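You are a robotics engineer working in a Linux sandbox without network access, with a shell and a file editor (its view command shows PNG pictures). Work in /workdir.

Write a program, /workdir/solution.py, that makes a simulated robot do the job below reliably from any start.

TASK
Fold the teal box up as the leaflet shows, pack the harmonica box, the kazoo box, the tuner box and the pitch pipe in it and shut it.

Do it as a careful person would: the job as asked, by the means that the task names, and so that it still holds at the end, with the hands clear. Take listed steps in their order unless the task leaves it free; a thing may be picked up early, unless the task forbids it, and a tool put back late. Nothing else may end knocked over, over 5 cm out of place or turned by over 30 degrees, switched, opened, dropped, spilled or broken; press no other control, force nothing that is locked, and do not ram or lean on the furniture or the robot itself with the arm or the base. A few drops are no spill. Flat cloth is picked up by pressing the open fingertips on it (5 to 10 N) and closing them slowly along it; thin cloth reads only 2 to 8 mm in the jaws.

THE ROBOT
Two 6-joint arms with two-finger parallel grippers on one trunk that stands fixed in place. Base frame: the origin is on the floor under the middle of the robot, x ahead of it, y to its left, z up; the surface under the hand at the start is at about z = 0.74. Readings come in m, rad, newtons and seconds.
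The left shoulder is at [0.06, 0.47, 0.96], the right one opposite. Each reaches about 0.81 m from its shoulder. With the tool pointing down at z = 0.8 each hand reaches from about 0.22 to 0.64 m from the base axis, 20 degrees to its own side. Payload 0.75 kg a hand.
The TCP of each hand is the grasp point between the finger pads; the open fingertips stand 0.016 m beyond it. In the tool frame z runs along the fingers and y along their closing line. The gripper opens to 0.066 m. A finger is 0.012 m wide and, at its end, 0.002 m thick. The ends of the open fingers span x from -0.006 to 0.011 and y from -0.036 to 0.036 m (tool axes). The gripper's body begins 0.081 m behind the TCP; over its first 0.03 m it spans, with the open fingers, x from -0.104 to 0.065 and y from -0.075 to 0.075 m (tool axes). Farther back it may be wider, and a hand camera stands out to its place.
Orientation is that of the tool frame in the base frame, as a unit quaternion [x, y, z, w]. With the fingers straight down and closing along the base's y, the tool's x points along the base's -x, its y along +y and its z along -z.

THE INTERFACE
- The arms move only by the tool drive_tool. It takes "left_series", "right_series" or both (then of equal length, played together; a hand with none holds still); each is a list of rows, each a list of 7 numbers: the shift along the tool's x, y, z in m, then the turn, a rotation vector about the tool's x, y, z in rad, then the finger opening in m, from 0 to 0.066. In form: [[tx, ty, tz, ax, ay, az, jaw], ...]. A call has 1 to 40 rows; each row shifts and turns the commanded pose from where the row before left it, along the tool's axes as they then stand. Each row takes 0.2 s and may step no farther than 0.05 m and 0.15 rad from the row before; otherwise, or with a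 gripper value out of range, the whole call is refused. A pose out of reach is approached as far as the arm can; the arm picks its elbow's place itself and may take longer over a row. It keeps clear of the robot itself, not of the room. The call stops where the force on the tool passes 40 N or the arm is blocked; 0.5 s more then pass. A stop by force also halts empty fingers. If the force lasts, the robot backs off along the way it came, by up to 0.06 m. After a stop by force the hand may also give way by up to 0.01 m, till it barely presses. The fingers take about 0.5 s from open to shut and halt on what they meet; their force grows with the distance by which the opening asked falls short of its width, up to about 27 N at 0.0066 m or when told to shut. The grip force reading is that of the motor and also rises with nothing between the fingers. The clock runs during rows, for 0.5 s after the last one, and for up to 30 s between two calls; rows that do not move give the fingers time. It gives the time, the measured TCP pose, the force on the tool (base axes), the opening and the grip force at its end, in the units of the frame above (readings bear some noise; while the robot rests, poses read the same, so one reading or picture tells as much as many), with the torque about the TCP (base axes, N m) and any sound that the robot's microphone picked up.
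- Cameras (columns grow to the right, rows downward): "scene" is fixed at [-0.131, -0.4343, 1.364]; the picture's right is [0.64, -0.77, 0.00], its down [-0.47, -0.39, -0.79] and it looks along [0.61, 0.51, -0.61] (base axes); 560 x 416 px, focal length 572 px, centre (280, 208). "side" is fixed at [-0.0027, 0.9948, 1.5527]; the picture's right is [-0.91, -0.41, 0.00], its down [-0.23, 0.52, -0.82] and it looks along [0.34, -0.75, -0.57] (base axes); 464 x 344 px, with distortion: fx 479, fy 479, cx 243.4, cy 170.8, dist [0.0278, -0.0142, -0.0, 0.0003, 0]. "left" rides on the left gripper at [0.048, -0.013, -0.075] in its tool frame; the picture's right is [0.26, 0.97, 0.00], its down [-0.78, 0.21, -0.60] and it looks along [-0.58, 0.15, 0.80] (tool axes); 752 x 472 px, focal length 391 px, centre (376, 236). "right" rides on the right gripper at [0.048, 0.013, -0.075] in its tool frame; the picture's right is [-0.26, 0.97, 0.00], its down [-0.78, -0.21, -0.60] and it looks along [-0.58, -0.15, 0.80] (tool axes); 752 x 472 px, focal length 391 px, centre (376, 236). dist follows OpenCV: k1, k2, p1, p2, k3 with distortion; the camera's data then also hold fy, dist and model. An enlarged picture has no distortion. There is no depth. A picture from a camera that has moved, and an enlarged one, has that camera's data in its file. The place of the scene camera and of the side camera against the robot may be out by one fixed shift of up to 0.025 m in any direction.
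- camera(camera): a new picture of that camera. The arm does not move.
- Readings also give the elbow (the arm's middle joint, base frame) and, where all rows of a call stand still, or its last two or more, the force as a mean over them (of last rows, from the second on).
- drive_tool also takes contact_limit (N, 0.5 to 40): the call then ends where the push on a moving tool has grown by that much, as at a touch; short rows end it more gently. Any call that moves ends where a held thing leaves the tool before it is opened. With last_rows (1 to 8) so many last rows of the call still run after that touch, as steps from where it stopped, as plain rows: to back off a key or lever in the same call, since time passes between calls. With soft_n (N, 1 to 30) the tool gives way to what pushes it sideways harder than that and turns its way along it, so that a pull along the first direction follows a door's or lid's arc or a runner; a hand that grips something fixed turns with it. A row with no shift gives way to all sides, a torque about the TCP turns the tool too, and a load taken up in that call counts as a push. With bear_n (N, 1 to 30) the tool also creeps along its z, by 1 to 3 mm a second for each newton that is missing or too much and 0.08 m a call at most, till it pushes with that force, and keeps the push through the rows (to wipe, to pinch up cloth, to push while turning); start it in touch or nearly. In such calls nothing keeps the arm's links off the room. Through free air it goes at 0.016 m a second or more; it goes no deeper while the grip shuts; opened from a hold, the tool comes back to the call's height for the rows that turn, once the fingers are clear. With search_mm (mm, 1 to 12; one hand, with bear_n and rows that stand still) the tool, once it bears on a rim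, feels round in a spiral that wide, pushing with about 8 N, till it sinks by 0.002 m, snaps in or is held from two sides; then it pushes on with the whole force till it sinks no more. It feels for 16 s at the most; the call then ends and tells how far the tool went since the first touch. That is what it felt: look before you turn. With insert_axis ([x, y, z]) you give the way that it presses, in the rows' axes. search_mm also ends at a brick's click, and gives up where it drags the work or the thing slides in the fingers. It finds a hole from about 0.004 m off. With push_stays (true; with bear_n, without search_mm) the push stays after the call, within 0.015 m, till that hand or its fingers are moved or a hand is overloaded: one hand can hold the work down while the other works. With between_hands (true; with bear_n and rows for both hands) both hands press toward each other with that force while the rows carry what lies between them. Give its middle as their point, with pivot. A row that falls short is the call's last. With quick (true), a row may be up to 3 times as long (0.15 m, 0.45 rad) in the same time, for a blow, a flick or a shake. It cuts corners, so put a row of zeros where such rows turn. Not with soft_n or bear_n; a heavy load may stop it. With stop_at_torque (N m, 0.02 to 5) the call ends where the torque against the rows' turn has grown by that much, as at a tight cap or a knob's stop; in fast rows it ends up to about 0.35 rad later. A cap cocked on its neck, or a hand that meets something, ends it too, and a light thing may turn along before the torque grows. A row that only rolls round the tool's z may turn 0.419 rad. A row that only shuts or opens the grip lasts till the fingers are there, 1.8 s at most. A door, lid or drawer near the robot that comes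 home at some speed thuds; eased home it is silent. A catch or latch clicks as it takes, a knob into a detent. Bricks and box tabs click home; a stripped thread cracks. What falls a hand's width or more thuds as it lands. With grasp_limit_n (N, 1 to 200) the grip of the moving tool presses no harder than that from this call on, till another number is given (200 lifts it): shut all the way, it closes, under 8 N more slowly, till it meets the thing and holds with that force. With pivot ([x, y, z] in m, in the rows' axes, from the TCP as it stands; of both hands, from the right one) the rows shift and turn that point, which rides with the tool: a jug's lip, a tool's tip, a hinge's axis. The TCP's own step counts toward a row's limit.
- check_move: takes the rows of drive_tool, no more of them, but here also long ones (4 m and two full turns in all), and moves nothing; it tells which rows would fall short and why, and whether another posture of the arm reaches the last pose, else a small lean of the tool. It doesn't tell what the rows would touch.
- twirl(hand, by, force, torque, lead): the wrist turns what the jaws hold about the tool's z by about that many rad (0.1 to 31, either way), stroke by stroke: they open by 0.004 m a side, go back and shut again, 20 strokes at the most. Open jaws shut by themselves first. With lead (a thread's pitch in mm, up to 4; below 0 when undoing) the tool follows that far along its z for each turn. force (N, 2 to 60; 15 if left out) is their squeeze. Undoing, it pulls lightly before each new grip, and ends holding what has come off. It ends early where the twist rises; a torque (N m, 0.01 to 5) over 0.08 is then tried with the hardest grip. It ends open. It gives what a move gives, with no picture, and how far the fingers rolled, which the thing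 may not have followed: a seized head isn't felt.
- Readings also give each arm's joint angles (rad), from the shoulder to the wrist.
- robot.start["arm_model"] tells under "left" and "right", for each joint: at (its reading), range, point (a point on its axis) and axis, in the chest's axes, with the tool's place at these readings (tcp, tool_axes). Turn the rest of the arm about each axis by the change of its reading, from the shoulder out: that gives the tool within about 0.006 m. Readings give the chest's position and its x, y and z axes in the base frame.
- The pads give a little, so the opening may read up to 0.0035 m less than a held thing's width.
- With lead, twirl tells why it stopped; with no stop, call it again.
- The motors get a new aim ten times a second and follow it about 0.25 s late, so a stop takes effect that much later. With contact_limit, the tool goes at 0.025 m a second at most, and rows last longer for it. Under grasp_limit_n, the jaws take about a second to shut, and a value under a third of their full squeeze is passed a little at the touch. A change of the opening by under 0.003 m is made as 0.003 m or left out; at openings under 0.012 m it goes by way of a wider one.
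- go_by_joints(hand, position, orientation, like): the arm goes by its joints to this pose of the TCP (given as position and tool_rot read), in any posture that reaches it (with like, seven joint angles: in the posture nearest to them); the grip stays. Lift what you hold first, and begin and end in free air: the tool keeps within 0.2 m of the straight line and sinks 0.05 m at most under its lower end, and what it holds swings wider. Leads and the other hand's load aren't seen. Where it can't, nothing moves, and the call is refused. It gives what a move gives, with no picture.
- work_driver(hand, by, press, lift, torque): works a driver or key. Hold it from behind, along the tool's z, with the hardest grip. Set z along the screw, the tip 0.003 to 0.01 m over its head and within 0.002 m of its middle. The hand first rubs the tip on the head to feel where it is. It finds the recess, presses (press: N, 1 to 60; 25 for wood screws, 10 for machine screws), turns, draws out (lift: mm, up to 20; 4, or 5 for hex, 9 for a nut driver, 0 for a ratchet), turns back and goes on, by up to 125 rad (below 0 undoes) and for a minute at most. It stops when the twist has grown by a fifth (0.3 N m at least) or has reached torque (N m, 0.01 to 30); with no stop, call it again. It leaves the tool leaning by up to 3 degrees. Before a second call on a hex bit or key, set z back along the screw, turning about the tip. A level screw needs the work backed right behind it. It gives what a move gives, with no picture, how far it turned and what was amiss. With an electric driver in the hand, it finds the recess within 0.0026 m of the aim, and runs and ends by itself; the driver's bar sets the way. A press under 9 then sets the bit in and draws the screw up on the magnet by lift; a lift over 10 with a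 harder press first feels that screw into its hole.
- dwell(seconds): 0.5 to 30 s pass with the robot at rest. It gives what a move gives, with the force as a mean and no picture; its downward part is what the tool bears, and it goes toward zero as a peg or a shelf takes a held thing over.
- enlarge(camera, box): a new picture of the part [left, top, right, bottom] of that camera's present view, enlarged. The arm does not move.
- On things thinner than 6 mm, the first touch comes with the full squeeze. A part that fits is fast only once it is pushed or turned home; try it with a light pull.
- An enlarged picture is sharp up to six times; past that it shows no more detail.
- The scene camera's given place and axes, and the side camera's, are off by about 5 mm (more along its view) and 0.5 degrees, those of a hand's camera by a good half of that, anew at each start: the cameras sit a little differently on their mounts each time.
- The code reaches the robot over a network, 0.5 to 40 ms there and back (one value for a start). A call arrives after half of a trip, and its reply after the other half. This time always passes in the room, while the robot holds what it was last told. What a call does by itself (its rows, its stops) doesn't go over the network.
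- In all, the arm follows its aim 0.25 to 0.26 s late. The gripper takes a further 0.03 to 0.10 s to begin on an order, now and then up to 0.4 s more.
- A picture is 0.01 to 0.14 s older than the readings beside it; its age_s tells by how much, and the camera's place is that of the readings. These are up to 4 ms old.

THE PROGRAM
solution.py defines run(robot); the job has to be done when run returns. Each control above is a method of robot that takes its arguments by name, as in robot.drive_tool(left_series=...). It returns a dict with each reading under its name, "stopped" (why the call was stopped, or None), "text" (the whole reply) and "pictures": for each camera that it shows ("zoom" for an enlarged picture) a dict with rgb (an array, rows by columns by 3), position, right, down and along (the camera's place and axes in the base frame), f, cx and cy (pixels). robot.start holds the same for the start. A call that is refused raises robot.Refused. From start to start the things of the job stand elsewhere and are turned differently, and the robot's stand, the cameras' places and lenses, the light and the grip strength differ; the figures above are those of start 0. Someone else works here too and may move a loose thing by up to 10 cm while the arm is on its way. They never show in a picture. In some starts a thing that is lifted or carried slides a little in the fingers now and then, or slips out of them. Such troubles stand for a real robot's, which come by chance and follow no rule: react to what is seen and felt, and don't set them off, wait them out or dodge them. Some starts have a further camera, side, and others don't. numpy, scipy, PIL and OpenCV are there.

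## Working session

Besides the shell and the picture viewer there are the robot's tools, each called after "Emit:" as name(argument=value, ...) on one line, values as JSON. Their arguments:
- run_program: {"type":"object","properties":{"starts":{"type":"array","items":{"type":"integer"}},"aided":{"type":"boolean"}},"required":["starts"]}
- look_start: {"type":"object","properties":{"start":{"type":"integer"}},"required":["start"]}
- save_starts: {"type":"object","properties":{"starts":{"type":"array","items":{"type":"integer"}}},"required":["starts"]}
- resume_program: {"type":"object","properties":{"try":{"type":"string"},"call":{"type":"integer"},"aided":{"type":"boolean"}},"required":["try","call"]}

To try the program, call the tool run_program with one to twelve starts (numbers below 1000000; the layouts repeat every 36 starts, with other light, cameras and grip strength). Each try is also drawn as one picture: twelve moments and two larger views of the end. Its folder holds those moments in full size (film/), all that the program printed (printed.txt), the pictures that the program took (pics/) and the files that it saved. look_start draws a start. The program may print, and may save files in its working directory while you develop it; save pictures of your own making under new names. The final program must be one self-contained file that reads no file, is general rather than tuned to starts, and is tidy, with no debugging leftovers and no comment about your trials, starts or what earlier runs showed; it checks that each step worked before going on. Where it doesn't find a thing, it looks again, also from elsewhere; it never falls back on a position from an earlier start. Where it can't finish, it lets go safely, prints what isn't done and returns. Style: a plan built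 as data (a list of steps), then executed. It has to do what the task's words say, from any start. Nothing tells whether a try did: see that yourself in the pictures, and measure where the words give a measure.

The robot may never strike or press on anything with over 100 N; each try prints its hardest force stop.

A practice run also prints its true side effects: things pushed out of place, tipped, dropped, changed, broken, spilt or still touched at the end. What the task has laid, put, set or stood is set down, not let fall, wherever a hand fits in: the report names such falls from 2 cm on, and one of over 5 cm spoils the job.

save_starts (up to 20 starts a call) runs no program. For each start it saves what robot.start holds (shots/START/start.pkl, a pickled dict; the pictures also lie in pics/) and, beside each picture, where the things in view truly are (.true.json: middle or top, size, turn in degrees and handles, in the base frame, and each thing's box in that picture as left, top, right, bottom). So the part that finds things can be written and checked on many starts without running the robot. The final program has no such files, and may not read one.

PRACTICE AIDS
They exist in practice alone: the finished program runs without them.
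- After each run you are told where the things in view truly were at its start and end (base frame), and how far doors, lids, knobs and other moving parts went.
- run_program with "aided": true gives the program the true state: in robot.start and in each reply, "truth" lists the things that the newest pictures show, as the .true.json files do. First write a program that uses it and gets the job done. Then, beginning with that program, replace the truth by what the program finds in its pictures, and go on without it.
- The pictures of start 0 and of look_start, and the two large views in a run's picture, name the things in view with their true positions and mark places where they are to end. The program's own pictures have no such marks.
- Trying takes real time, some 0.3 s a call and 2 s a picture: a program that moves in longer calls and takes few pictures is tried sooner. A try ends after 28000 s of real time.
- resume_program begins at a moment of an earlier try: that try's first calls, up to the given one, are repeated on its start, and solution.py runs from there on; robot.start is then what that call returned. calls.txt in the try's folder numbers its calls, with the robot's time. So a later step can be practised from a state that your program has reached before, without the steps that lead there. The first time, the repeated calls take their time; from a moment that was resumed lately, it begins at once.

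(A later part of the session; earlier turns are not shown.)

```bash
cd /workdir && grep -l "right hand): the held thing" runs/064_*/log.txt; for f in $(grep -l "right hand): the held thing" runs/064_*/log.txt); do echo "--- $f"; grep -B4 -A7 "right hand): the held thing" $f | cut -c1-130; done; grep -h "SOUND" runs/064_*/log.txt | sed 's/[0-9.]\+/N/g' | sort | uniq -c | sort -rn | head
```

```text
runs/064_start62/log.txt
runs/064_start82/log.txt
--- runs/064_start62/log.txt
   spot79 harmonica box cell 4 merit 0.84 err [0. 6.] 1 z 0.759 tilt 0
   spot80 harmonica box cell 4 merit 1.04 err [-4. -2.] 1 z 0.759 tilt 0
   spot80 harmonica box cell 1 merit 0.91 err [-2. -2.] 0 z 0.759 tilt 0
1211   gripped tilt 23 gap 33.1 grip 33
   STOP stopped in row 3 (right hand): the held thing left the tool; the commanded pose is now the measured one
   spot81 harmonica box cell 4 merit 0.99 err [ 0. -1.] -4 z 0.759 tilt 0
   spot81 harmonica box cell 1 merit 0.93 err [-2. -2.] 0 z 0.759 tilt 0
1226   gripped tilt 23 gap 33.1 grip 33
1234 look82 l 264/304 |  sd0.9 err 1,-1,-1 
   spot83 harmonica box cell 4 merit 0.83 err [4. 4.] -1 z 0.754 tilt 0
   spot83 harmonica box cell 1 merit 0.75 err [3. 2.] -1 z 0.754 tilt 0
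1245 == 18 pack the kazoo box box 360,102,-18 LS=89 RS=89 FW=89 BW=30 LF=90 RF=90 LB=88 RB=89 WT=91 IW=88 FL=54 LW=92 RW=92 
--
   spot98 pitch pipe cell 4 merit 0.80 err [-1. -4.] 89 z 0.757 tilt 0
   spot99 pitch pipe cell 4 merit 0.79 err [-1. -0.] 42 z 0.757 tilt 0
   spot99 pitch pipe cell 1 merit 0.66 err [ 0. -1.] 42 z 0.757 tilt 0
1342   gripped tilt 15 gap 46.1 grip 33
   STOP stopped in row 4 (right hand): the held thing left the tool; the commanded pose is now the measured one
   spot100 pitch pipe cell 4 merit 0.83 err [-1. -2.] 46 z 0.757 tilt 0
   spot100 pitch pipe cell 1 merit 0.65 err [ 0. -2.] 46 z 0.757 tilt 0
1355   gripped tilt 18 gap 45.7 grip 32
1362 look101 l 189/271 |  sd0.9 err 1,-1,-1 
   spot102 pitch pipe cell 4 merit 0.59 err [ 1. -2.] 41 z 0.752 tilt 0
   spot102 pitch pipe cell 1 merit 0.56 err [1. 1.] 41 z 0.752 tilt 0
1373 == 21 see that all is packed box 361,102,-18 LS=89 RS=89 FW=89 BW=30 LF=90 RF=90 LB=88 RB=89 WT=91 IW=88 FL=54 LW=92 RW=92 
--- runs/064_start82/log.txt
1374   both BW=90 LID=59 FL=72 
1378   behind LB=90 
1380   tuck LID=62 FL=114 left 84.1 miss [-1.6 -1.4  0.6]
1382   tuck LID=78 left 82.5 miss [-1.7 -3.8 -0.6]
   STOP stopped in row 8 (right hand): the held thing left the tool; the commanded pose is now the measured one
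1386   opened LID=83 FL=94 
1388   pressed box 347,83,-20 LID=94 FL=86 tip [-21.  -45.3  45.6]
    tell [np.int64(116), np.int64(-41), np.int64(-78), np.int64(-6), np.int64(146)]
1411 look105 r 147/155 BW=88 | LID=92~1.2 sd1.8 err 10,3,0 LID-2
1415 == END box 347,83,-20 LS=90 RS=90 FW=89 BW=88 LF=90 RF=90 LB=89 RB=89 WT=93 IW=86 LID=95 FL=85 LW=92 RW=94 
left [  1.3  -7.4   8.1 -19.8 -47.8  42.5  -1.    4.1  -0.2   1.9  -1.1  -1.4]
right [-19.4  -8.3   4.3  58.2 -50.2  50.4  -3.4  -0.3   1.2  -2.7  -1.    1. ]
     12    SOUND heard: click, click
```

```bash
cd /workdir && python3 final.py && cp solution.py final_065.py && diff final_062.py solution.py; python3 -c "import solution; print(len(solution.PLAN),'steps')"; grep -n "open(\|pickle\|import " solution.py
```

```text
1900 lines, longest 142
948,949c948,949
< def prod(job, hand, P, z, push=0, pace=None):
<     """The shut fingertips over a point, leaning as much as the reach asks."""
---
> def prod(job, hand, P, z, push=0, pace=None, aside=0):
>     """The shut fingertips over a point, leaning as much as the reach asks, or well over if the lean is turned aside."""
951c951,952
<     R = Rz(job.heading(hand, P)) @ Ry(-np.degrees(np.arcsin(np.clip((far - 0.57) / 0.2, 0, 0.68)))) @ DOWN
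---
>     lean = np.degrees(np.arcsin(np.clip((far - 0.57) / 0.2, 0.51 if aside else 0, 0.68)))
>     R = Rz(job.heading(hand, P) + aside) @ Ry(-lean) @ DOWN
955,956c956,959
< def hold(job, hand, P, push, z=4):
<     job.bear(hand, lambda *how: prod(job, hand, P, *how), z, push, 66)
---
> def hold(job, hand, P, push, z=4, away=0):
>     """Press on a point. To make room for the other hand, the lean is turned by up to away, as the reach allows."""
>     aside = next((a for a in range(away, 0, -6) if job.can(hand, [prod(job, hand, P, z, aside=a)], 0.016)), 0)
>     job.bear(hand, lambda *how: prod(job, hand, P, *how, aside=aside), z, push, 66)
1241c1244
<         hold(job, 'right', box.at(-sx * 70, -165), 10)
---
>         hold(job, 'right', box.at(-sx * 70, -165), 10, away=24)
23 steps
7:import re
8:from collections import namedtuple
10:import cv2
11:import numpy as np
12:from scipy.spatial.transform import Rotation as Rot
```

Emit:
run_program(starts=[720,723,724,726,729,732,734,736,739,743,745,746])

```text
start 720: the program ran to its end; ended at 1448 s after 1574 calls; force stops 5, the hardest at 43 N; side effects: none; picture: runs/065_start720/film.png
truly, at the start (base frame, m): teal box middle [0.39, 0.088, 0.741], turned -11.0 degrees; harmonica box middle [0.386, -0.174, 0.759], turned -87.0 degrees; teal box inside top [0.391, 0.09, 0.743], turned -11.0 degrees; kazoo box middle [0.459, -0.167, 0.759], turned -84.0 degrees; tuner box middle [0.311, -0.18, 0.759], turned -90.0 degrees; pitch pipe middle [0.535, -0.16, 0.757], turned -85.0 degrees; teal box left side middle [0.272, 0.111, 0.741], turned to 0.0 degrees (shut 90.0, open 0.0); teal box front wall middle [0.371, -0.011, 0.741], turned to -0.0 degrees (shut 90.0, open 0.0); teal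 box back wall middle [0.409, 0.187, 0.741], turned to -0.0 degrees (shut 90.0, open 0.0); teal box left front ear middle [0.253, 0.01, 0.741], turned to -0.0 degrees (shut 90.0, open 0.0); teal box left back ear middle [0.291, 0.209, 0.741], turned to 0.0 degrees (shut 90.0, open 0.0); teal box wall top middle [0.366, -0.038, 0.741], turned to -0.0 degrees (shut 90.0, open 0.0); teal box inner wall middle [0.361, -0.064, 0.741], turned to 0.0 degrees (shut 90.0, open 0.0); goods board middle [0.426, -0.17, 0.744], turned -85.0 degrees; teal box right side middle [0.509, 0.065, 0.741], turned to 0.0 degrees (shut 90.0, open 0.0); teal box right front ear middle [0.489, -0.035, 0.741], turned to -0.0 degrees (shut 90.0, open 0.0)
truly, at the end (base frame, m): teal box middle [0.357, 0.084, 0.741], turned -19.0 degrees; harmonica box middle [0.409, 0.07, 0.754], turned -109.0 degrees; teal box inside top [0.357, 0.085, 0.743], turned -19.0 degrees; kazoo box middle [0.364, 0.083, 0.754], turned -109.0 degrees; tuner box middle [0.327, 0.135, 0.754], turned -109.0 degrees; pitch pipe middle [0.302, 0.068, 0.752], turned -48.0 degrees; goods board middle [0.426, -0.17, 0.744], turned -85.0 degrees; recorder foot joint middle [0.33, 0.58, 0.762], turned -90.0 degrees; recorder middle joint middle [0.267, 0.655, 0.76], turned -90.0 degrees; teal box wall top middle [0.332, 0.014, 0.789], turned to 92.7 degrees (shut 90.0, open 0.0); teal box left back ear middle [0.315, 0.176, 0.766], turned to 89.5 degrees (shut 90.0, open 0.0); teal box right front ear middle [0.396, -0.008, 0.766], turned to 89.6 degrees (shut 90.0, open 0.0); recorder rest middle [0.3, 0.655, 0.746], turned -90.0 degrees; teal box front wall middle [0.331, 0.011, 0.766], turned to 89.4 degrees (shut 90.0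, open 0.0); teal box inner wall middle [0.333, 0.018, 0.766], turned to 86.5 degrees (shut 90.0, open 0.0); teal box lid flap middle [0.335, 0.022, 0.763], turned to 86.7 degrees (shut 90.0, open 0.0)
truly, parts that move: teal box left side turns from 90 (shut) to 0 (open) degrees: 0 at the start, 0 to 138.9 on the way, 89.5 at the end; teal box front wall turns from 90 (shut) to 0 (open) degrees: -0 at the start, -2.4 to 92 on the way, 89.4 at the end; teal box back wall turns from 90 (shut) to 0 (open) degrees: -0 at the start, -1.2 to 90.5 on the way, 89.3 at the end; teal box left front ear turns from 90 (shut) to 0 (open) degrees: -0 at the start, -4.4 to 148.1 on the way, 89.6 at the end; teal box left back ear turns from 90 (shut) to 0 (open) degrees: 0 at the start, -4.6 to 170.8 on the way, 89.5 at the end; teal box wall top turns from 90 (shut) to 0 (open) degrees: -0 at the start, -0.1 to 97.2 on the way, 92.7 at the end; teal box inner wall turns from 90 (shut) to 0 (open) degrees: 0 at the start, -0.4 to 108.5 on the way, 86.5 at the end; teal box right side turns from 90 (shut) to 0 (open) degrees: 0 at the start, 0 to 147.1 on the way, 89.5 at the end
The box is folded, packed and shut.

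start 723: the program ran to its end; ended at 1497 s after 1569 calls; force stops 2, the hardest at 40 N; side effects: none; picture: runs/065_start723/film.png
truly, at the start (base frame, m): teal box middle [0.475, 0.159, 0.741], turned -38.0 degrees; harmonica box middle [0.507, -0.142, 0.759], turned -87.0 degrees; teal box inside top [0.476, 0.161, 0.743], turned -38.0 degrees; kazoo box middle [0.58, -0.136, 0.759], turned -84.0 degrees; tuner box middle [0.432, -0.149, 0.759], turned -90.0 degrees; pitch pipe middle [0.656, -0.129, 0.757], turned -85.0 degrees; teal box left front ear middle [0.317, 0.151, 0.741], turned to -0.0 degrees (shut 90.0, open 0.0); teal box front wall middle [0.413, 0.079, 0.741], turned to -0.0 degrees (shut 90.0, open 0.0); teal box wall top middle [0.397, 0.058, 0.741], turned to -0.0 degrees (shut 90.0, open 0.0); teal box left side middle [0.379, 0.233, 0.741], turned to 0.0 degrees (shut 90.0, open 0.0); teal box inner wall middle [0.38, 0.036, 0.741], turned to -0.0 degrees (shut 90.0, open 0.0); teal box left back ear middle [0.44, 0.312, 0.741], turned to 0.0 degrees (shut 90.0, open 0.0); teal box right front ear middle [0.508, 0.005, 0.741], turned to -0.0 degrees (shut 90.0, open 0.0); teal box back wall middle [0.536, 0.239, 0.741], turned to -0.0 degrees (shut 90.0, open 0.0); teal box right side middle [0.57, 0.086, 0.741], turned to 0.0 degrees (shut 90.0, open 0.0); teal box right back ear middle [0.631, 0.165, 0.741], turned to 0.0 degrees (shut 90.0, open 0.0)
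truly, at the end (base frame, m): teal box middle [0.347, 0.084, 0.741], turned -22.0 degrees; harmonica box middle [0.398, 0.068, 0.754], turned -111.0 degrees; kazoo box middle [0.352, 0.084, 0.754], turned -106.0 degrees; tuner box middle [0.313, 0.129, 0.754], turned -110.0 degrees; pitch pipe middle [0.291, 0.067, 0.752], turned 32.0 degrees; recorder foot joint middle [0.43, 0.58, 0.762], turned -90.0 degrees; teal box left back ear middle [0.309, 0.178, 0.766], turned to 89.4 degrees (shut 90.0, open 0.0); teal box wall top middle [0.32, 0.016, 0.789], turned to 94.3 degrees (shut 90.0, open 0.0); recorder middle joint middle [0.367, 0.655, 0.76], turned -90.0 degrees; teal box front wall middle [0.319, 0.013, 0.766], turned to 89.4 degrees (shut 90.0, open 0.0); goods board middle [0.547, -0.139, 0.744], turned -85.0 degrees; teal box inner wall middle [0.322, 0.019, 0.765], turned to 84.8 degrees (shut 90.0, open 0.0); teal box lid flap middle [0.323, 0.023, 0.767], turned to 86.1 degrees (shut 90.0, open 0.0); recorder rest middle [0.4, 0.655, 0.746], turned -90.0 degrees; teal box back wall middle [0.376, 0.156, 0.766], turned to 87.4 degrees (shut 90.0, open 0.0); teal box left front ear middle [0.257, 0.041, 0.766], turned to 89.6 degrees (shut 90.0, open 0.0)
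truly, parts that move: teal box left front ear turns from 90 (shut) to 0 (open) degrees: -0 at the start, -31 to 146 on the way, 89.6 at the end; teal box front wall turns from 90 (shut) to 0 (open) degrees: -0 at the start, -4.6 to 91.8 on the way, 89.4 at the end; teal box wall top turns from 90 (shut) to 0 (open) degrees: -0 at the start, -0.1 to 94.9 on the way, 94.3 at the end; teal box left side turns from 90 (shut) to 0 (open) degrees: 0 at the start, 0 to 150.2 on the way, 89.8 at the end; teal box inner wall turns from 90 (shut) to 0 (open) degrees: -0 at the start, -1.3 to 110.1 on the way, 84.8 at the end; teal box left back ear turns from 90 (shut) to 0 (open) degrees: 0 at the start, -31.3 to 169.6 on the way, 89.4 at the end; teal box right front ear turns from 90 (shut) to 0 (open) degrees: -0 at the start, -26 to 144.7 on the way, 89.6 at the end; teal box back wall turns from 90 (shut) to 0 (open) degrees: -0 at the start, -0.5 to 90.5 on the way, 87.4 at the end
The box is folded, packed and shut.

start 724: the program ran to its end; ended at 1380 s after 1466 calls; force stops 3, the hardest at 44 N; side effects: none; picture: runs/065_start724/film.png
truly, at the start (base frame, m): teal box middle [0.423, 0.163, 0.741], turned 20.0 degrees; harmonica box middle [0.446, -0.137, 0.759], turned -105.0 degrees; teal box inside top [0.423, 0.164, 0.743], turned 20.0 degrees; kazoo box middle [0.517, -0.154, 0.759], turned -102.0 degrees; tuner box middle [0.373, -0.119, 0.759], turned -108.0 degrees; pitch pipe middle [0.592, -0.172, 0.757], turned -104.0 degrees; teal box left side middle [0.31, 0.122, 0.741], turned to 0.0 degrees (shut 90.0, open 0.0); teal box front wall middle [0.458, 0.068, 0.741], turned to -0.0 degrees (shut 90.0, open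 0.0); teal box back wall middle [0.389, 0.257, 0.741], turned to -0.0 degrees (shut 90.0, open 0.0); teal box left front ear middle [0.345, 0.025, 0.741], turned to -0.0 degrees (shut 90.0, open 0.0); teal box wall top middle [0.467, 0.042, 0.741], turned to -0.0 degrees (shut 90.0, open 0.0); teal box left back ear middle [0.276, 0.216, 0.741], turned to 0.0 degrees (shut 90.0, open 0.0); teal box inner wall middle [0.476, 0.017, 0.741], turned to 0.0 degrees (shut 90.0, open 0.0); teal box right side middle [0.537, 0.204, 0.741], turned to 0.0 degrees (shut 90.0, open 0.0); teal box right front ear middle [0.572, 0.107, 0.741], turned to -0.0 degrees (shut 90.0, open 0.0); teal box right back ear middle [0.503, 0.298, 0.741], turned to 0.0 degrees (shut 90.0, open 0.0)
truly, at the end (base frame, m): teal box middle [0.356, 0.091, 0.741], turned -20.0 degrees; harmonica box middle [0.406, 0.075, 0.754], turned -109.0 degrees; kazoo box middle [0.363, 0.091, 0.754], turned -110.0 degrees; tuner box middle [0.323, 0.136, 0.754], turned -109.0 degrees; pitch pipe middle [0.3, 0.072, 0.752], turned -64.0 degrees; goods board middle [0.485, -0.146, 0.744], turned -104.0 degrees; recorder foot joint middle [0.38, 0.63, 0.762], turned -90.0 degrees; teal box left back ear middle [0.316, 0.183, 0.766], turned to 89.6 degrees (shut 90.0, open 0.0); teal box wall top middle [0.332, 0.021, 0.789], turned to 91.9 degrees (shut 90.0, open 0.0); teal box right front ear middle [0.395, -0.001, 0.766], turned to 89.6 degrees (shut 90.0, open 0.0); teal box front wall middle [0.33, 0.018, 0.766], turned to 89.4 degrees (shut 90.0, open 0.0); teal box inner wall middle [0.333, 0.025, 0.766], turned to 87.3 degrees (shut 90.0, open 0.0); teal box lid flap middle [0.334, 0.028, 0.763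], turned to 87.4 degrees (shut 90.0, open 0.0); teal box back wall middle [0.382, 0.163, 0.766], turned to 89.9 degrees (shut 90.0, open 0.0); recorder middle joint middle [0.317, 0.705, 0.76], turned -90.0 degrees; teal box left lid wing middle [0.271, 0.124, 0.768], turned to 90.6 degrees (shut 90.0, open 0.0)
truly, parts that move: teal box left side turns from 90 (shut) to 0 (open) degrees: 0 at the start, 0 to 146.8 on the way, 89.5 at the end; teal box front wall turns from 90 (shut) to 0 (open) degrees: -0 at the start, -4.6 to 92.3 on the way, 89.4 at the end; teal box back wall turns from 90 (shut) to 0 (open) degrees: -0 at the start, -1.1 to 90.5 on the way, 89.9 at the end; teal box left front ear turns from 90 (shut) to 0 (open) degrees: -0 at the start, -20.8 to 146.5 on the way, 89.6 at the end; teal box wall top turns from 90 (shut) to 0 (open) degrees: -0 at the start, -0.1 to 97.2 on the way, 91.9 at the end; teal box left back ear turns from 90 (shut) to 0 (open) degrees: 0 at the start, -21 to 169.8 on the way, 89.6 at the end; teal box inner wall turns from 90 (shut) to 0 (open) degrees: 0 at the start, -1.1 to 109.1 on the way, 87.3 at the end; teal box right side turns from 90 (shut) to 0 (open) degrees: 0 at the start, 0 to 148.3 on the way, 89.4 at the end
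The box is folded, packed and shut.

start 726: the program ran to its end; ended at 1382 s after 1461 calls; force stops 2, the hardest at 40 N; side effects: none; picture: runs/065_start726/film.png
truly, at the start (base frame, m): teal box middle [0.417, 0.189, 0.741], turned 9.0 degrees; harmonica box middle [0.383, -0.091, 0.759], turned -92.0 degrees; teal box inside top [0.417, 0.191, 0.743], turned 9.0 degrees; kazoo box middle [0.456, -0.091, 0.759], turned -89.0 degrees; tuner box middle [0.308, -0.091, 0.759], turned -95.0 degrees; pitch pipe middle [0.533, -0.091, 0.757], turned -90.0 degrees; teal box left side middle [0.298, 0.17, 0.741], turned to 0.0 degrees (shut 90.0, open 0.0); goods board middle [0.423, -0.091, 0.744], turned -90.0 degrees; teal box left front ear middle [0.315, 0.068, 0.741], turned to -0.0 degrees (shut 90.0, open 0.0); teal box left back ear middle [0.282, 0.268, 0.741], turned to 0.0 degrees (shut 90.0, open 0.0); teal box front wall middle [0.434, 0.09, 0.741], turned to -0.0 degrees (shut 90.0, open 0.0); teal box back wall middle [0.401, 0.288, 0.741], turned to -0.0 degrees (shut 90.0, open 0.0); teal box wall top middle [0.438, 0.063, 0.741], turned to -0.0 degrees (shut 90.0, open 0.0); teal box inner wall middle [0.442, 0.036, 0.741], turned to -0.0 degrees (shut 90.0, open 0.0); teal box left lid wing middle [0.276, 0.368, 0.741], turned to 0.0 degrees (shut 90.0, open 0.0); teal box right side middle [0.536, 0.208, 0.741], turned to 0.0 degrees (shut 90.0, open 0.0)
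truly, at the end (base frame, m): teal box middle [0.363, 0.086, 0.741], turned -19.0 degrees; harmonica box middle [0.412, 0.07, 0.754], turned -109.0 degrees; teal box inside top [0.364, 0.087, 0.743], turned -19.0 degrees; kazoo box middle [0.369, 0.085, 0.754], turned -109.0 degrees; tuner box middle [0.33, 0.129, 0.754], turned -109.0 degrees; pitch pipe middle [0.307, 0.069, 0.752], turned -59.0 degrees; goods board middle [0.423, -0.091, 0.744], turned -90.0 degrees; teal box left back ear middle [0.322, 0.178, 0.766], turned to 89.6 degrees (shut 90.0, open 0.0); teal box wall top middle [0.339, 0.016, 0.789], turned to 91.4 degrees (shut 90.0, open 0.0); teal box right front ear middle [0.402, -0.006, 0.766], turned to 89.6 degrees (shut 90.0, open 0.0); teal box front wall middle [0.337, 0.013, 0.766], turned to 89.4 degrees (shut 90.0, open 0.0); recorder foot joint middle [0.33, 0.68, 0.762], turned -90.0 degrees; teal box inner wall middle [0.34, 0.02, 0.766], turned to 87.7 degrees (shut 90.0, open 0.0); teal box lid flap middle [0.341, 0.023, 0.763], turned to 87.2 degrees (shut 90.0, open 0.0); teal box back wall middle [0.388, 0.158, 0.766], turned to 89.8 degrees (shut 90.0, open 0.0); teal box left front ear middle [0.275, 0.039, 0.766], turned to 89.6 degrees (shut 90.0, open 0.0)
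truly, parts that move: teal box left side turns from 90 (shut) to 0 (open) degrees: 0 at the start, 0 to 145.7 on the way, 89.5 at the end; teal box left front ear turns from 90 (shut) to 0 (open) degrees: -0 at the start, -17.9 to 146.1 on the way, 89.6 at the end; teal box left back ear turns from 90 (shut) to 0 (open) degrees: 0 at the start, -18.1 to 172 on the way, 89.6 at the end; teal box front wall turns from 90 (shut) to 0 (open) degrees: -0 at the start, -4.6 to 92.4 on the way, 89.4 at the end; teal box back wall turns from 90 (shut) to 0 (open) degrees: -0 at the start, -1.8 to 90.5 on the way, 89.8 at the end; teal box wall top turns from 90 (shut) to 0 (open) degrees: -0 at the start, -0.1 to 97.2 on the way, 91.4 at the end; teal box inner wall turns from 90 (shut) to 0 (open) degrees: -0 at the start, -0 to 110.8 on the way, 87.7 at the end; teal box left lid wing turns from 90 (shut) to 0 (open) degrees: 0 at the start, 0 to 166.2 on the way, 91.1 at the end
The box is folded, packed and shut.

start 729: the program ran to its end; ended at 1461 s after 1663 calls; force stops 4, the hardest at 45 N; side effects: none; picture: runs/065_start729/film.png
truly, at the start (base frame, m): teal box middle [0.377, 0.074, 0.741], turned -21.0 degrees; harmonica box middle [0.392, -0.194, 0.759], turned -82.0 degrees; teal box inside top [0.377, 0.075, 0.743], turned -21.0 degrees; kazoo box middle [0.464, -0.182, 0.759], turned -79.0 degrees; tuner box middle [0.318, -0.207, 0.759], turned -85.0 degrees; pitch pipe middle [0.54, -0.169, 0.757], turned -80.0 degrees; teal box left front ear middle [0.228, 0.021, 0.741], turned to -0.0 degrees (shut 90.0, open 0.0); teal box left side middle [0.264, 0.117, 0.741], turned to 0.0 degrees (shut 90.0, open 0.0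); teal box front wall middle [0.341, -0.02, 0.741], turned to -0.0 degrees (shut 90.0, open 0.0); teal box wall top middle [0.331, -0.046, 0.741], turned to -0.0 degrees (shut 90.0, open 0.0); teal box inner wall middle [0.322, -0.071, 0.741], turned to 0.0 degrees (shut 90.0, open 0.0); goods board middle [0.432, -0.188, 0.744], turned -80.0 degrees; teal box left back ear middle [0.3, 0.21, 0.741], turned to 0.0 degrees (shut 90.0, open 0.0); teal box back wall middle [0.413, 0.168, 0.741], turned to -0.0 degrees (shut 90.0, open 0.0); teal box right front ear middle [0.453, -0.065, 0.741], turned to -0.0 degrees (shut 90.0, open 0.0); teal box right side middle [0.49, 0.031, 0.741], turned to 0.0 degrees (shut 90.0, open 0.0)
truly, at the end (base frame, m): teal box middle [0.355, 0.092, 0.741], turned -19.0 degrees; harmonica box middle [0.406, 0.08, 0.754], turned -108.0 degrees; teal box inside top [0.356, 0.094, 0.743], turned -19.0 degrees; kazoo box middle [0.362, 0.092, 0.754], turned -109.0 degrees; tuner box middle [0.32, 0.138, 0.754], turned -108.0 degrees; pitch pipe middle [0.302, 0.075, 0.752], turned -42.0 degrees; goods board middle [0.432, -0.188, 0.744], turned -80.0 degrees; teal box left back ear middle [0.313, 0.184, 0.766], turned to 89.4 degrees (shut 90.0, open 0.0); teal box wall top middle [0.332, 0.023, 0.789], turned to 93.9 degrees (shut 90.0, open 0.0); teal box right front ear middle [0.395, 0.001, 0.765], turned to 89.6 degrees (shut 90.0, open 0.0); teal box front wall middle [0.33, 0.019, 0.766], turned to 89.4 degrees (shut 90.0, open 0.0); teal box inner wall middle [0.333, 0.026, 0.765], turned to 85.3 degrees (shut 90.0, open 0.0); teal box lid flap middle [0.334, 0.03, 0.77], turned to 86.9 degrees (shut 90.0, open 0.0); teal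 box back wall middle [0.381, 0.166, 0.766], turned to 87.4 degrees (shut 90.0, open 0.0); teal box left front ear middle [0.268, 0.045, 0.766], turned to 89.6 degrees (shut 90.0, open 0.0); teal box left lid wing middle [0.271, 0.125, 0.771], turned to 94.2 degrees (shut 90.0, open 0.0)
truly, parts that move: teal box left front ear turns from 90 (shut) to 0 (open) degrees: -0 at the start, -13.9 to 147.5 on the way, 89.6 at the end; teal box left side turns from 90 (shut) to 0 (open) degrees: 0 at the start, 0 to 141.6 on the way, 89.7 at the end; teal box front wall turns from 90 (shut) to 0 (open) degrees: -0 at the start, -4.5 to 93.8 on the way, 89.4 at the end; teal box wall top turns from 90 (shut) to 0 (open) degrees: -0 at the start, -0.1 to 97.2 on the way, 93.9 at the end; teal box inner wall turns from 90 (shut) to 0 (open) degrees: 0 at the start, -1.5 to 107.8 on the way, 85.3 at the end; teal box left back ear turns from 90 (shut) to 0 (open) degrees: 0 at the start, -14.3 to 172 on the way, 89.4 at the end; teal box back wall turns from 90 (shut) to 0 (open) degrees: -0 at the start, -0.9 to 90.5 on the way, 87.4 at the end; teal box right front ear turns from 90 (shut) to 0 (open) degrees: -0 at the start, -25.1 to 145.1 on the way, 89.6 at the end
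The box is folded, packed and shut.

start 732: the program ran to its end; ended at 1487 s after 1669 calls; force stops 2, the hardest at 40 N; side effects: none; picture: runs/065_start732/film.png
truly, at the start (base frame, m): teal box middle [0.378, 0.239, 0.741], turned -8.0 degrees; harmonica box middle [0.461, -0.059, 0.759], turned -179.0 degrees; teal box inside top [0.378, 0.241, 0.743], turned -8.0 degrees; kazoo box middle [0.464, -0.132, 0.759], turned -176.0 degrees; tuner box middle [0.458, 0.016, 0.759], turned 178.0 degrees; pitch pipe middle [0.468, -0.209, 0.757], turned -177.0 degrees; teal box right back ear middle [0.512, 0.321, 0.741], turned to 0.0 degrees (shut 90.0, open 0.0); teal box back wall middle [0.392, 0.339, 0.741], turned to -0.0 degrees (shut 90.0, open 0.0); teal box right side middle [0.498, 0.222, 0.741], turned to 0.0 degrees (shut 90.0, open 0.0); teal box right lid wing middle [0.515, 0.421, 0.741], turned to 0.0 degrees (shut 90.0, open 0.0); teal box lid middle [0.406, 0.433, 0.741], turned to 0.0 degrees (shut 90.0, open 0.0); teal box left back ear middle [0.273, 0.355, 0.741], turned to 0.0 degrees (shut 90.0, open 0.0); teal box right front ear middle [0.483, 0.121, 0.741], turned to -0.0 degrees (shut 90.0, open 0.0); goods board middle [0.463, -0.099, 0.744], turned -177.0 degrees; teal box front wall middle [0.364, 0.139, 0.741], turned to -0.0 degrees (shut 90.0, open 0.0); teal box lid flap middle [0.418, 0.524, 0.741], turned to 0.0 degrees (shut 90.0, open 0.0)
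truly, at the end (base frame, m): teal box middle [0.335, 0.173, 0.741], turned -14.0 degrees; harmonica box middle [0.388, 0.163, 0.754], turned -102.0 degrees; kazoo box middle [0.343, 0.174, 0.754], turned -104.0 degrees; tuner box middle [0.3, 0.22, 0.754], turned -104.0 degrees; pitch pipe middle [0.281, 0.151, 0.752], turned -134.0 degrees; teal box left back ear middle [0.285, 0.261, 0.766], turned to 89.5 degrees (shut 90.0, open 0.0); teal box back wall middle [0.354, 0.247, 0.766], turned to 88.7 degrees (shut 90.0, open 0.0); goods board middle [0.463, -0.099, 0.744], turned -177.0 degrees; teal box lid middle [0.336, 0.178, 0.786], turned to 93.9 degrees (shut 90.0, open 0.0); teal box left lid wing middle [0.247, 0.199, 0.768], turned to 91.1 degrees (shut 90.0, open 0.0); teal box left side middle [0.241, 0.196, 0.766], turned to 89.6 degrees (shut 90.0, open 0.0); recorder foot joint middle [0.28, 0.68, 0.762], turned -90.0 degrees; teal box right lid wing middle [0.424, 0.154, 0.768], turned to 93.2 degrees (shut 90.0, open 0.0); teal box right side middle [0.429, 0.149, 0.766], turned to 89.6 degrees (shut 90.0, open 0.0); teal box wall top middle [0.317, 0.101, 0.789], turned to 92.3 degrees (shut 90.0, open 0.0); teal box left front ear middle [0.252, 0.118, 0.766], turned to 89.6 degrees (shut 90.0, open 0.0)
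truly, parts that move: teal box right back ear turns from 90 (shut) to 0 (open) degrees: 0 at the start, -21.6 to 169.1 on the way, 89.5 at the end; teal box back wall turns from 90 (shut) to 0 (open) degrees: -0 at the start, -1.2 to 90.5 on the way, 88.7 at the end; teal box right side turns from 90 (shut) to 0 (open) degrees: 0 at the start, 0 to 145.8 on the way, 89.6 at the end; teal box right lid wing turns from 90 (shut) to 0 (open) degrees: 0 at the start, 0 to 161.5 on the way, 93.2 at the end; teal box lid turns from 90 (shut) to 0 (open) degrees: 0 at the start, -0.6 to 93.9 on the way, 93.9 at the end; teal box left back ear turns from 90 (shut) to 0 (open) degrees: 0 at the start, -22.6 to 170.2 on the way, 89.5 at the end; teal box right front ear turns from 90 (shut) to 0 (open) degrees: -0 at the start, -21.2 to 147.2 on the way, 89.6 at the end; teal box front wall turns from 90 (shut) to 0 (open) degrees: -0 at the start, -3 to 92 on the way, 89.4 at the end
The box is folded, packed and shut.

start 734: the program ran to its end; ended at 1461 s after 1567 calls; force stops 2, the hardest at 40 N; side effects: none; picture: runs/065_start734/film.png
truly, at the start (base frame, m): teal box middle [0.47, 0.192, 0.741], turned -30.0 degrees; harmonica box middle [0.394, -0.122, 0.759], turned -76.0 degrees; teal box inside top [0.471, 0.193, 0.743], turned -30.0 degrees; kazoo box middle [0.465, -0.102, 0.759], turned -73.0 degrees; tuner box middle [0.322, -0.142, 0.759], turned -79.0 degrees; pitch pipe middle [0.539, -0.081, 0.757], turned -74.0 degrees; goods board middle [0.433, -0.111, 0.744], turned -74.0 degrees; teal box left front ear middle [0.314, 0.164, 0.741], turned to -0.0 degrees (shut 90.0, open 0.0); teal box inner wall middle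 [0.392, 0.058, 0.741], turned to 0.0 degrees (shut 90.0, open 0.0); teal box left side middle [0.366, 0.253, 0.741], turned to 0.0 degrees (shut 90.0, open 0.0); teal box wall top middle [0.405, 0.081, 0.741], turned to -0.0 degrees (shut 90.0, open 0.0); teal box front wall middle [0.419, 0.105, 0.741], turned to -0.0 degrees (shut 90.0, open 0.0); teal box right front ear middle [0.522, 0.042, 0.741], turned to -0.0 degrees (shut 90.0, open 0.0); teal box left back ear middle [0.417, 0.339, 0.741], turned to 0.0 degrees (shut 90.0, open 0.0); teal box back wall middle [0.521, 0.279, 0.741], turned to -0.0 degrees (shut 90.0, open 0.0); teal box right side middle [0.574, 0.131, 0.741], turned to 0.0 degrees (shut 90.0, open 0.0)
truly, at the end (base frame, m): teal box middle [0.361, 0.082, 0.741], turned -21.0 degrees; harmonica box middle [0.414, 0.068, 0.754], turned -110.0 degrees; teal box inside top [0.362, 0.084, 0.743], turned -21.0 degrees; kazoo box middle [0.367, 0.077, 0.754], turned -111.0 degrees; tuner box middle [0.331, 0.13, 0.754], turned -111.0 degrees; pitch pipe middle [0.306, 0.063, 0.752], turned -44.0 degrees; goods board middle [0.433, -0.111, 0.744], turned -74.0 degrees; teal box left back ear middle [0.323, 0.176, 0.766], turned to 89.6 degrees (shut 90.0, open 0.0); teal box wall top middle [0.335, 0.014, 0.79], turned to 88.4 degrees (shut 90.0, open 0.0); teal box right front ear middle [0.398, -0.011, 0.766], turned to 89.6 degrees (shut 90.0, open 0.0); teal box front wall middle [0.334, 0.01, 0.766], turned to 89.4 degrees (shut 90.0, open 0.0); teal box inner wall middle [0.336, 0.017, 0.766], turned to 90.8 degrees (shut 90.0, open 0.0); teal box lid flap middle [0.338, 0.02, 0.763], turned to 87.5 degrees (shut 90.0, open 0.0); recorder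 foot joint middle [0.38, 0.68, 0.762], turned -90.0 degrees; teal box back wall middle [0.389, 0.154, 0.766], turned to 89.9 degrees (shut 90.0, open 0.0); teal box left front ear middle [0.272, 0.038, 0.766], turned to 89.6 degrees (shut 90.0, open 0.0)
truly, parts that move: teal box left front ear turns from 90 (shut) to 0 (open) degrees: -0 at the start, -26.4 to 147.4 on the way, 89.6 at the end; teal box inner wall turns from 90 (shut) to 0 (open) degrees: 0 at the start, 0 to 122.5 on the way, 90.8 at the end; teal box left side turns from 90 (shut) to 0 (open) degrees: 0 at the start, 0 to 148.7 on the way, 89.5 at the end; teal box wall top turns from 90 (shut) to 0 (open) degrees: -0 at the start, -0.1 to 90 on the way, 88.4 at the end; teal box front wall turns from 90 (shut) to 0 (open) degrees: -0 at the start, -3.8 to 91.9 on the way, 89.4 at the end; teal box right front ear turns from 90 (shut) to 0 (open) degrees: -0 at the start, -26.5 to 145.8 on the way, 89.6 at the end; teal box left back ear turns from 90 (shut) to 0 (open) degrees: 0 at the start, -26.6 to 172 on the way, 89.6 at the end; teal box back wall turns from 90 (shut) to 0 (open) degrees: -0 at the start, -1.6 to 90.5 on the way, 89.9 at the end
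The box is folded, packed and shut.

start 736: the program ran to its end; ended at 1455 s after 1553 calls; force stops 2, the hardest at 40 N; side effects: none; picture: runs/065_start736/film.png
truly, at the start (base frame, m): teal box middle [0.358, 0.197, 0.741], turned 19.0 degrees; harmonica box middle [0.4, -0.103, 0.759], turned -79.0 degrees; teal box inside top [0.357, 0.199, 0.743], turned 19.0 degrees; kazoo box middle [0.471, -0.086, 0.759], turned -76.0 degrees; tuner box middle [0.327, -0.119, 0.759], turned -82.0 degrees; pitch pipe middle [0.546, -0.069, 0.757], turned -77.0 degrees; goods board middle [0.439, -0.094, 0.744], turned -77.0 degrees; teal box inner wall middle [0.409, 0.051, 0.741], turned to -0.0 degrees (shut 90.0, open 0.0); teal box left front ear middle [0.278, 0.061, 0.741], turned to -0.0 degrees (shut 90.0, open 0.0); teal box wall top middle [0.4, 0.076, 0.741], turned to -0.0 degrees (shut 90.0, open 0.0); teal box left side middle [0.244, 0.157, 0.741], turned to 0.0 degrees (shut 90.0, open 0.0); teal box front wall middle [0.391, 0.102, 0.741], turned to -0.0 degrees (shut 90.0, open 0.0); teal box back wall middle [0.324, 0.292, 0.741], turned to -0.0 degrees (shut 90.0, open 0.0); teal box left back ear middle [0.211, 0.252, 0.741], turned to 0.0 degrees (shut 90.0, open 0.0); teal box right side middle [0.471, 0.237, 0.741], turned to 0.0 degrees (shut 90.0, open 0.0); teal box right front ear middle [0.505, 0.141, 0.741], turned to -0.0 degrees (shut 90.0, open 0.0)
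truly, at the end (base frame, m): teal box middle [0.362, 0.083, 0.741], turned -19.0 degrees; harmonica box middle [0.414, 0.067, 0.754], turned -110.0 degrees; teal box inside top [0.362, 0.084, 0.743], turned -19.0 degrees; kazoo box middle [0.37, 0.08, 0.754], turned -109.0 degrees; tuner box middle [0.331, 0.13, 0.754], turned -108.0 degrees; pitch pipe middle [0.308, 0.064, 0.752], turned -45.0 degrees; goods board middle [0.439, -0.094, 0.744], turned -77.0 degrees; recorder foot joint middle [0.33, 0.63, 0.762], turned -90.0 degrees; teal box wall top middle [0.338, 0.013, 0.789], turned to 90.6 degrees (shut 90.0, open 0.0); teal box left back ear middle [0.32, 0.175, 0.766], turned to 89.6 degrees (shut 90.0, open 0.0); teal box right front ear middle [0.401, -0.009, 0.766], turned to 89.6 degrees (shut 90.0, open 0.0); teal box front wall middle [0.336, 0.01, 0.766], turned to 89.4 degrees (shut 90.0, open 0.0); teal box inner wall middle [0.339, 0.017, 0.766], turned to 88.5 degrees (shut 90.0, open 0.0); teal box lid flap middle [0.34, 0.02, 0.763], turned to 87.2 degrees (shut 90.0, open 0.0); teal box back wall middle [0.387, 0.155, 0.766], turned to 89.7 degrees (shut 90.0, open 0.0); teal box left front ear middle [0.274, 0.035, 0.766], turned to 89.6 degrees (shut 90.0, open 0.0)
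truly, parts that move: teal box inner wall turns from 90 (shut) to 0 (open) degrees: -0 at the start, -0.5 to 111.1 on the way, 88.5 at the end; teal box left front ear turns from 90 (shut) to 0 (open) degrees: -0 at the start, -17.1 to 146.2 on the way, 89.6 at the end; teal box wall top turns from 90 (shut) to 0 (open) degrees: -0 at the start, -0.1 to 97.5 on the way, 90.6 at the end; teal box left side turns from 90 (shut) to 0 (open) degrees: 0 at the start, 0 to 145.5 on the way, 89.5 at the end; teal box front wall turns from 90 (shut) to 0 (open) degrees: -0 at the start, -3.3 to 92 on the way, 89.4 at the end; teal box back wall turns from 90 (shut) to 0 (open) degrees: -0 at the start, -1.6 to 90.5 on the way, 89.7 at the end; teal box left back ear turns from 90 (shut) to 0 (open) degrees: 0 at the start, -17.3 to 171.6 on the way, 89.6 at the end; teal box right side turns from 90 (shut) to 0 (open) degrees: 0 at the start, 0 to 146.8 on the way, 89.2 at the end
The box is folded, packed and shut.

start 739: the program ran to its end; ended at 1308 s after 1412 calls; force stops 1, the hardest at 40 N; side effects: none; picture: runs/065_start739/film.png
truly, at the start (base frame, m): teal box middle [0.418, 0.203, 0.741], turned 2.0 degrees; harmonica box middle [0.392, -0.098, 0.759], turned -98.0 degrees; teal box inside top [0.418, 0.205, 0.743], turned 2.0 degrees; kazoo box middle [0.464, -0.105, 0.759], turned -95.0 degrees; tuner box middle [0.317, -0.089, 0.759], turned -101.0 degrees; pitch pipe middle [0.541, -0.114, 0.757], turned -96.0 degrees; teal box left side middle [0.298, 0.2, 0.741], turned to 0.0 degrees (shut 90.0, open 0.0); teal box left front ear middle [0.301, 0.097, 0.741], turned to -0.0 degrees (shut 90.0, open 0.0);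 goods board middle [0.432, -0.102, 0.744], turned -96.0 degrees; teal box front wall middle [0.421, 0.103, 0.741], turned to -0.0 degrees (shut 90.0, open 0.0); teal box wall top middle [0.422, 0.075, 0.741], turned to -0.0 degrees (shut 90.0, open 0.0); teal box inner wall middle [0.423, 0.048, 0.741], turned to 0.0 degrees (shut 90.0, open 0.0); teal box left back ear middle [0.295, 0.3, 0.741], turned to 0.0 degrees (shut 90.0, open 0.0); teal box back wall middle [0.415, 0.304, 0.741], turned to -0.0 degrees (shut 90.0, open 0.0); teal box right side middle [0.539, 0.207, 0.741], turned to 0.0 degrees (shut 90.0, open 0.0); teal box right front ear middle [0.542, 0.105, 0.741], turned to -0.0 degrees (shut 90.0, open 0.0)
truly, at the end (base frame, m): teal box middle [0.358, 0.081, 0.741], turned -19.0 degrees; harmonica box middle [0.412, 0.07, 0.754], turned -108.0 degrees; teal box inside top [0.359, 0.083, 0.743], turned -19.0 degrees; kazoo box middle [0.368, 0.084, 0.754], turned -110.0 degrees; tuner box middle [0.33, 0.132, 0.754], turned -109.0 degrees; pitch pipe middle [0.304, 0.065, 0.752], turned -62.0 degrees; goods board middle [0.431, -0.102, 0.744], turned -96.0 degrees; teal box wall top middle [0.334, 0.012, 0.789], turned to 92.1 degrees (shut 90.0, open 0.0); teal box left back ear middle [0.317, 0.174, 0.766], turned to 89.6 degrees (shut 90.0, open 0.0); teal box right front ear middle [0.398, -0.01, 0.766], turned to 89.6 degrees (shut 90.0, open 0.0); teal box front wall middle [0.333, 0.009, 0.766], turned to 89.4 degrees (shut 90.0, open 0.0); teal box inner wall middle [0.335, 0.016, 0.766], turned to 87.1 degrees (shut 90.0, open 0.0); teal box lid flap middle [0.336, 0.019, 0.763], turned to 87.3 degrees (shut 90.0, open 0.0); recorder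 foot joint middle [0.33, 0.68, 0.762], turned -90.0 degrees; teal box back wall middle [0.384, 0.154, 0.766], turned to 89.8 degrees (shut 90.0, open 0.0); teal box left front ear middle [0.27, 0.035, 0.766], turned to 89.6 degrees (shut 90.0, open 0.0)
truly, parts that move: teal box left side turns from 90 (shut) to 0 (open) degrees: 0 at the start, 0 to 146 on the way, 89.5 at the end; teal box left front ear turns from 90 (shut) to 0 (open) degrees: -0 at the start, -18.5 to 145.7 on the way, 89.6 at the end; teal box front wall turns from 90 (shut) to 0 (open) degrees: -0 at the start, -2.9 to 92.1 on the way, 89.4 at the end; teal box wall top turns from 90 (shut) to 0 (open) degrees: -0 at the start, -0.1 to 97.3 on the way, 92.1 at the end; teal box inner wall turns from 90 (shut) to 0 (open) degrees: 0 at the start, 0 to 110.1 on the way, 87.1 at the end; teal box left back ear turns from 90 (shut) to 0 (open) degrees: 0 at the start, -18.6 to 172 on the way, 89.6 at the end; teal box back wall turns from 90 (shut) to 0 (open) degrees: -0 at the start, -1 to 90.5 on the way, 89.8 at the end; teal box right side turns from 90 (shut) to 0 (open) degrees: 0 at the start, 0 to 148.3 on the way, 89.4 at the end
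The box is folded, packed and shut.

start 743: the program ran to its end; ended at 1501 s after 1644 calls; force stops 3, the hardest at 40 N; side effects: none; picture: runs/065_start743/film.png
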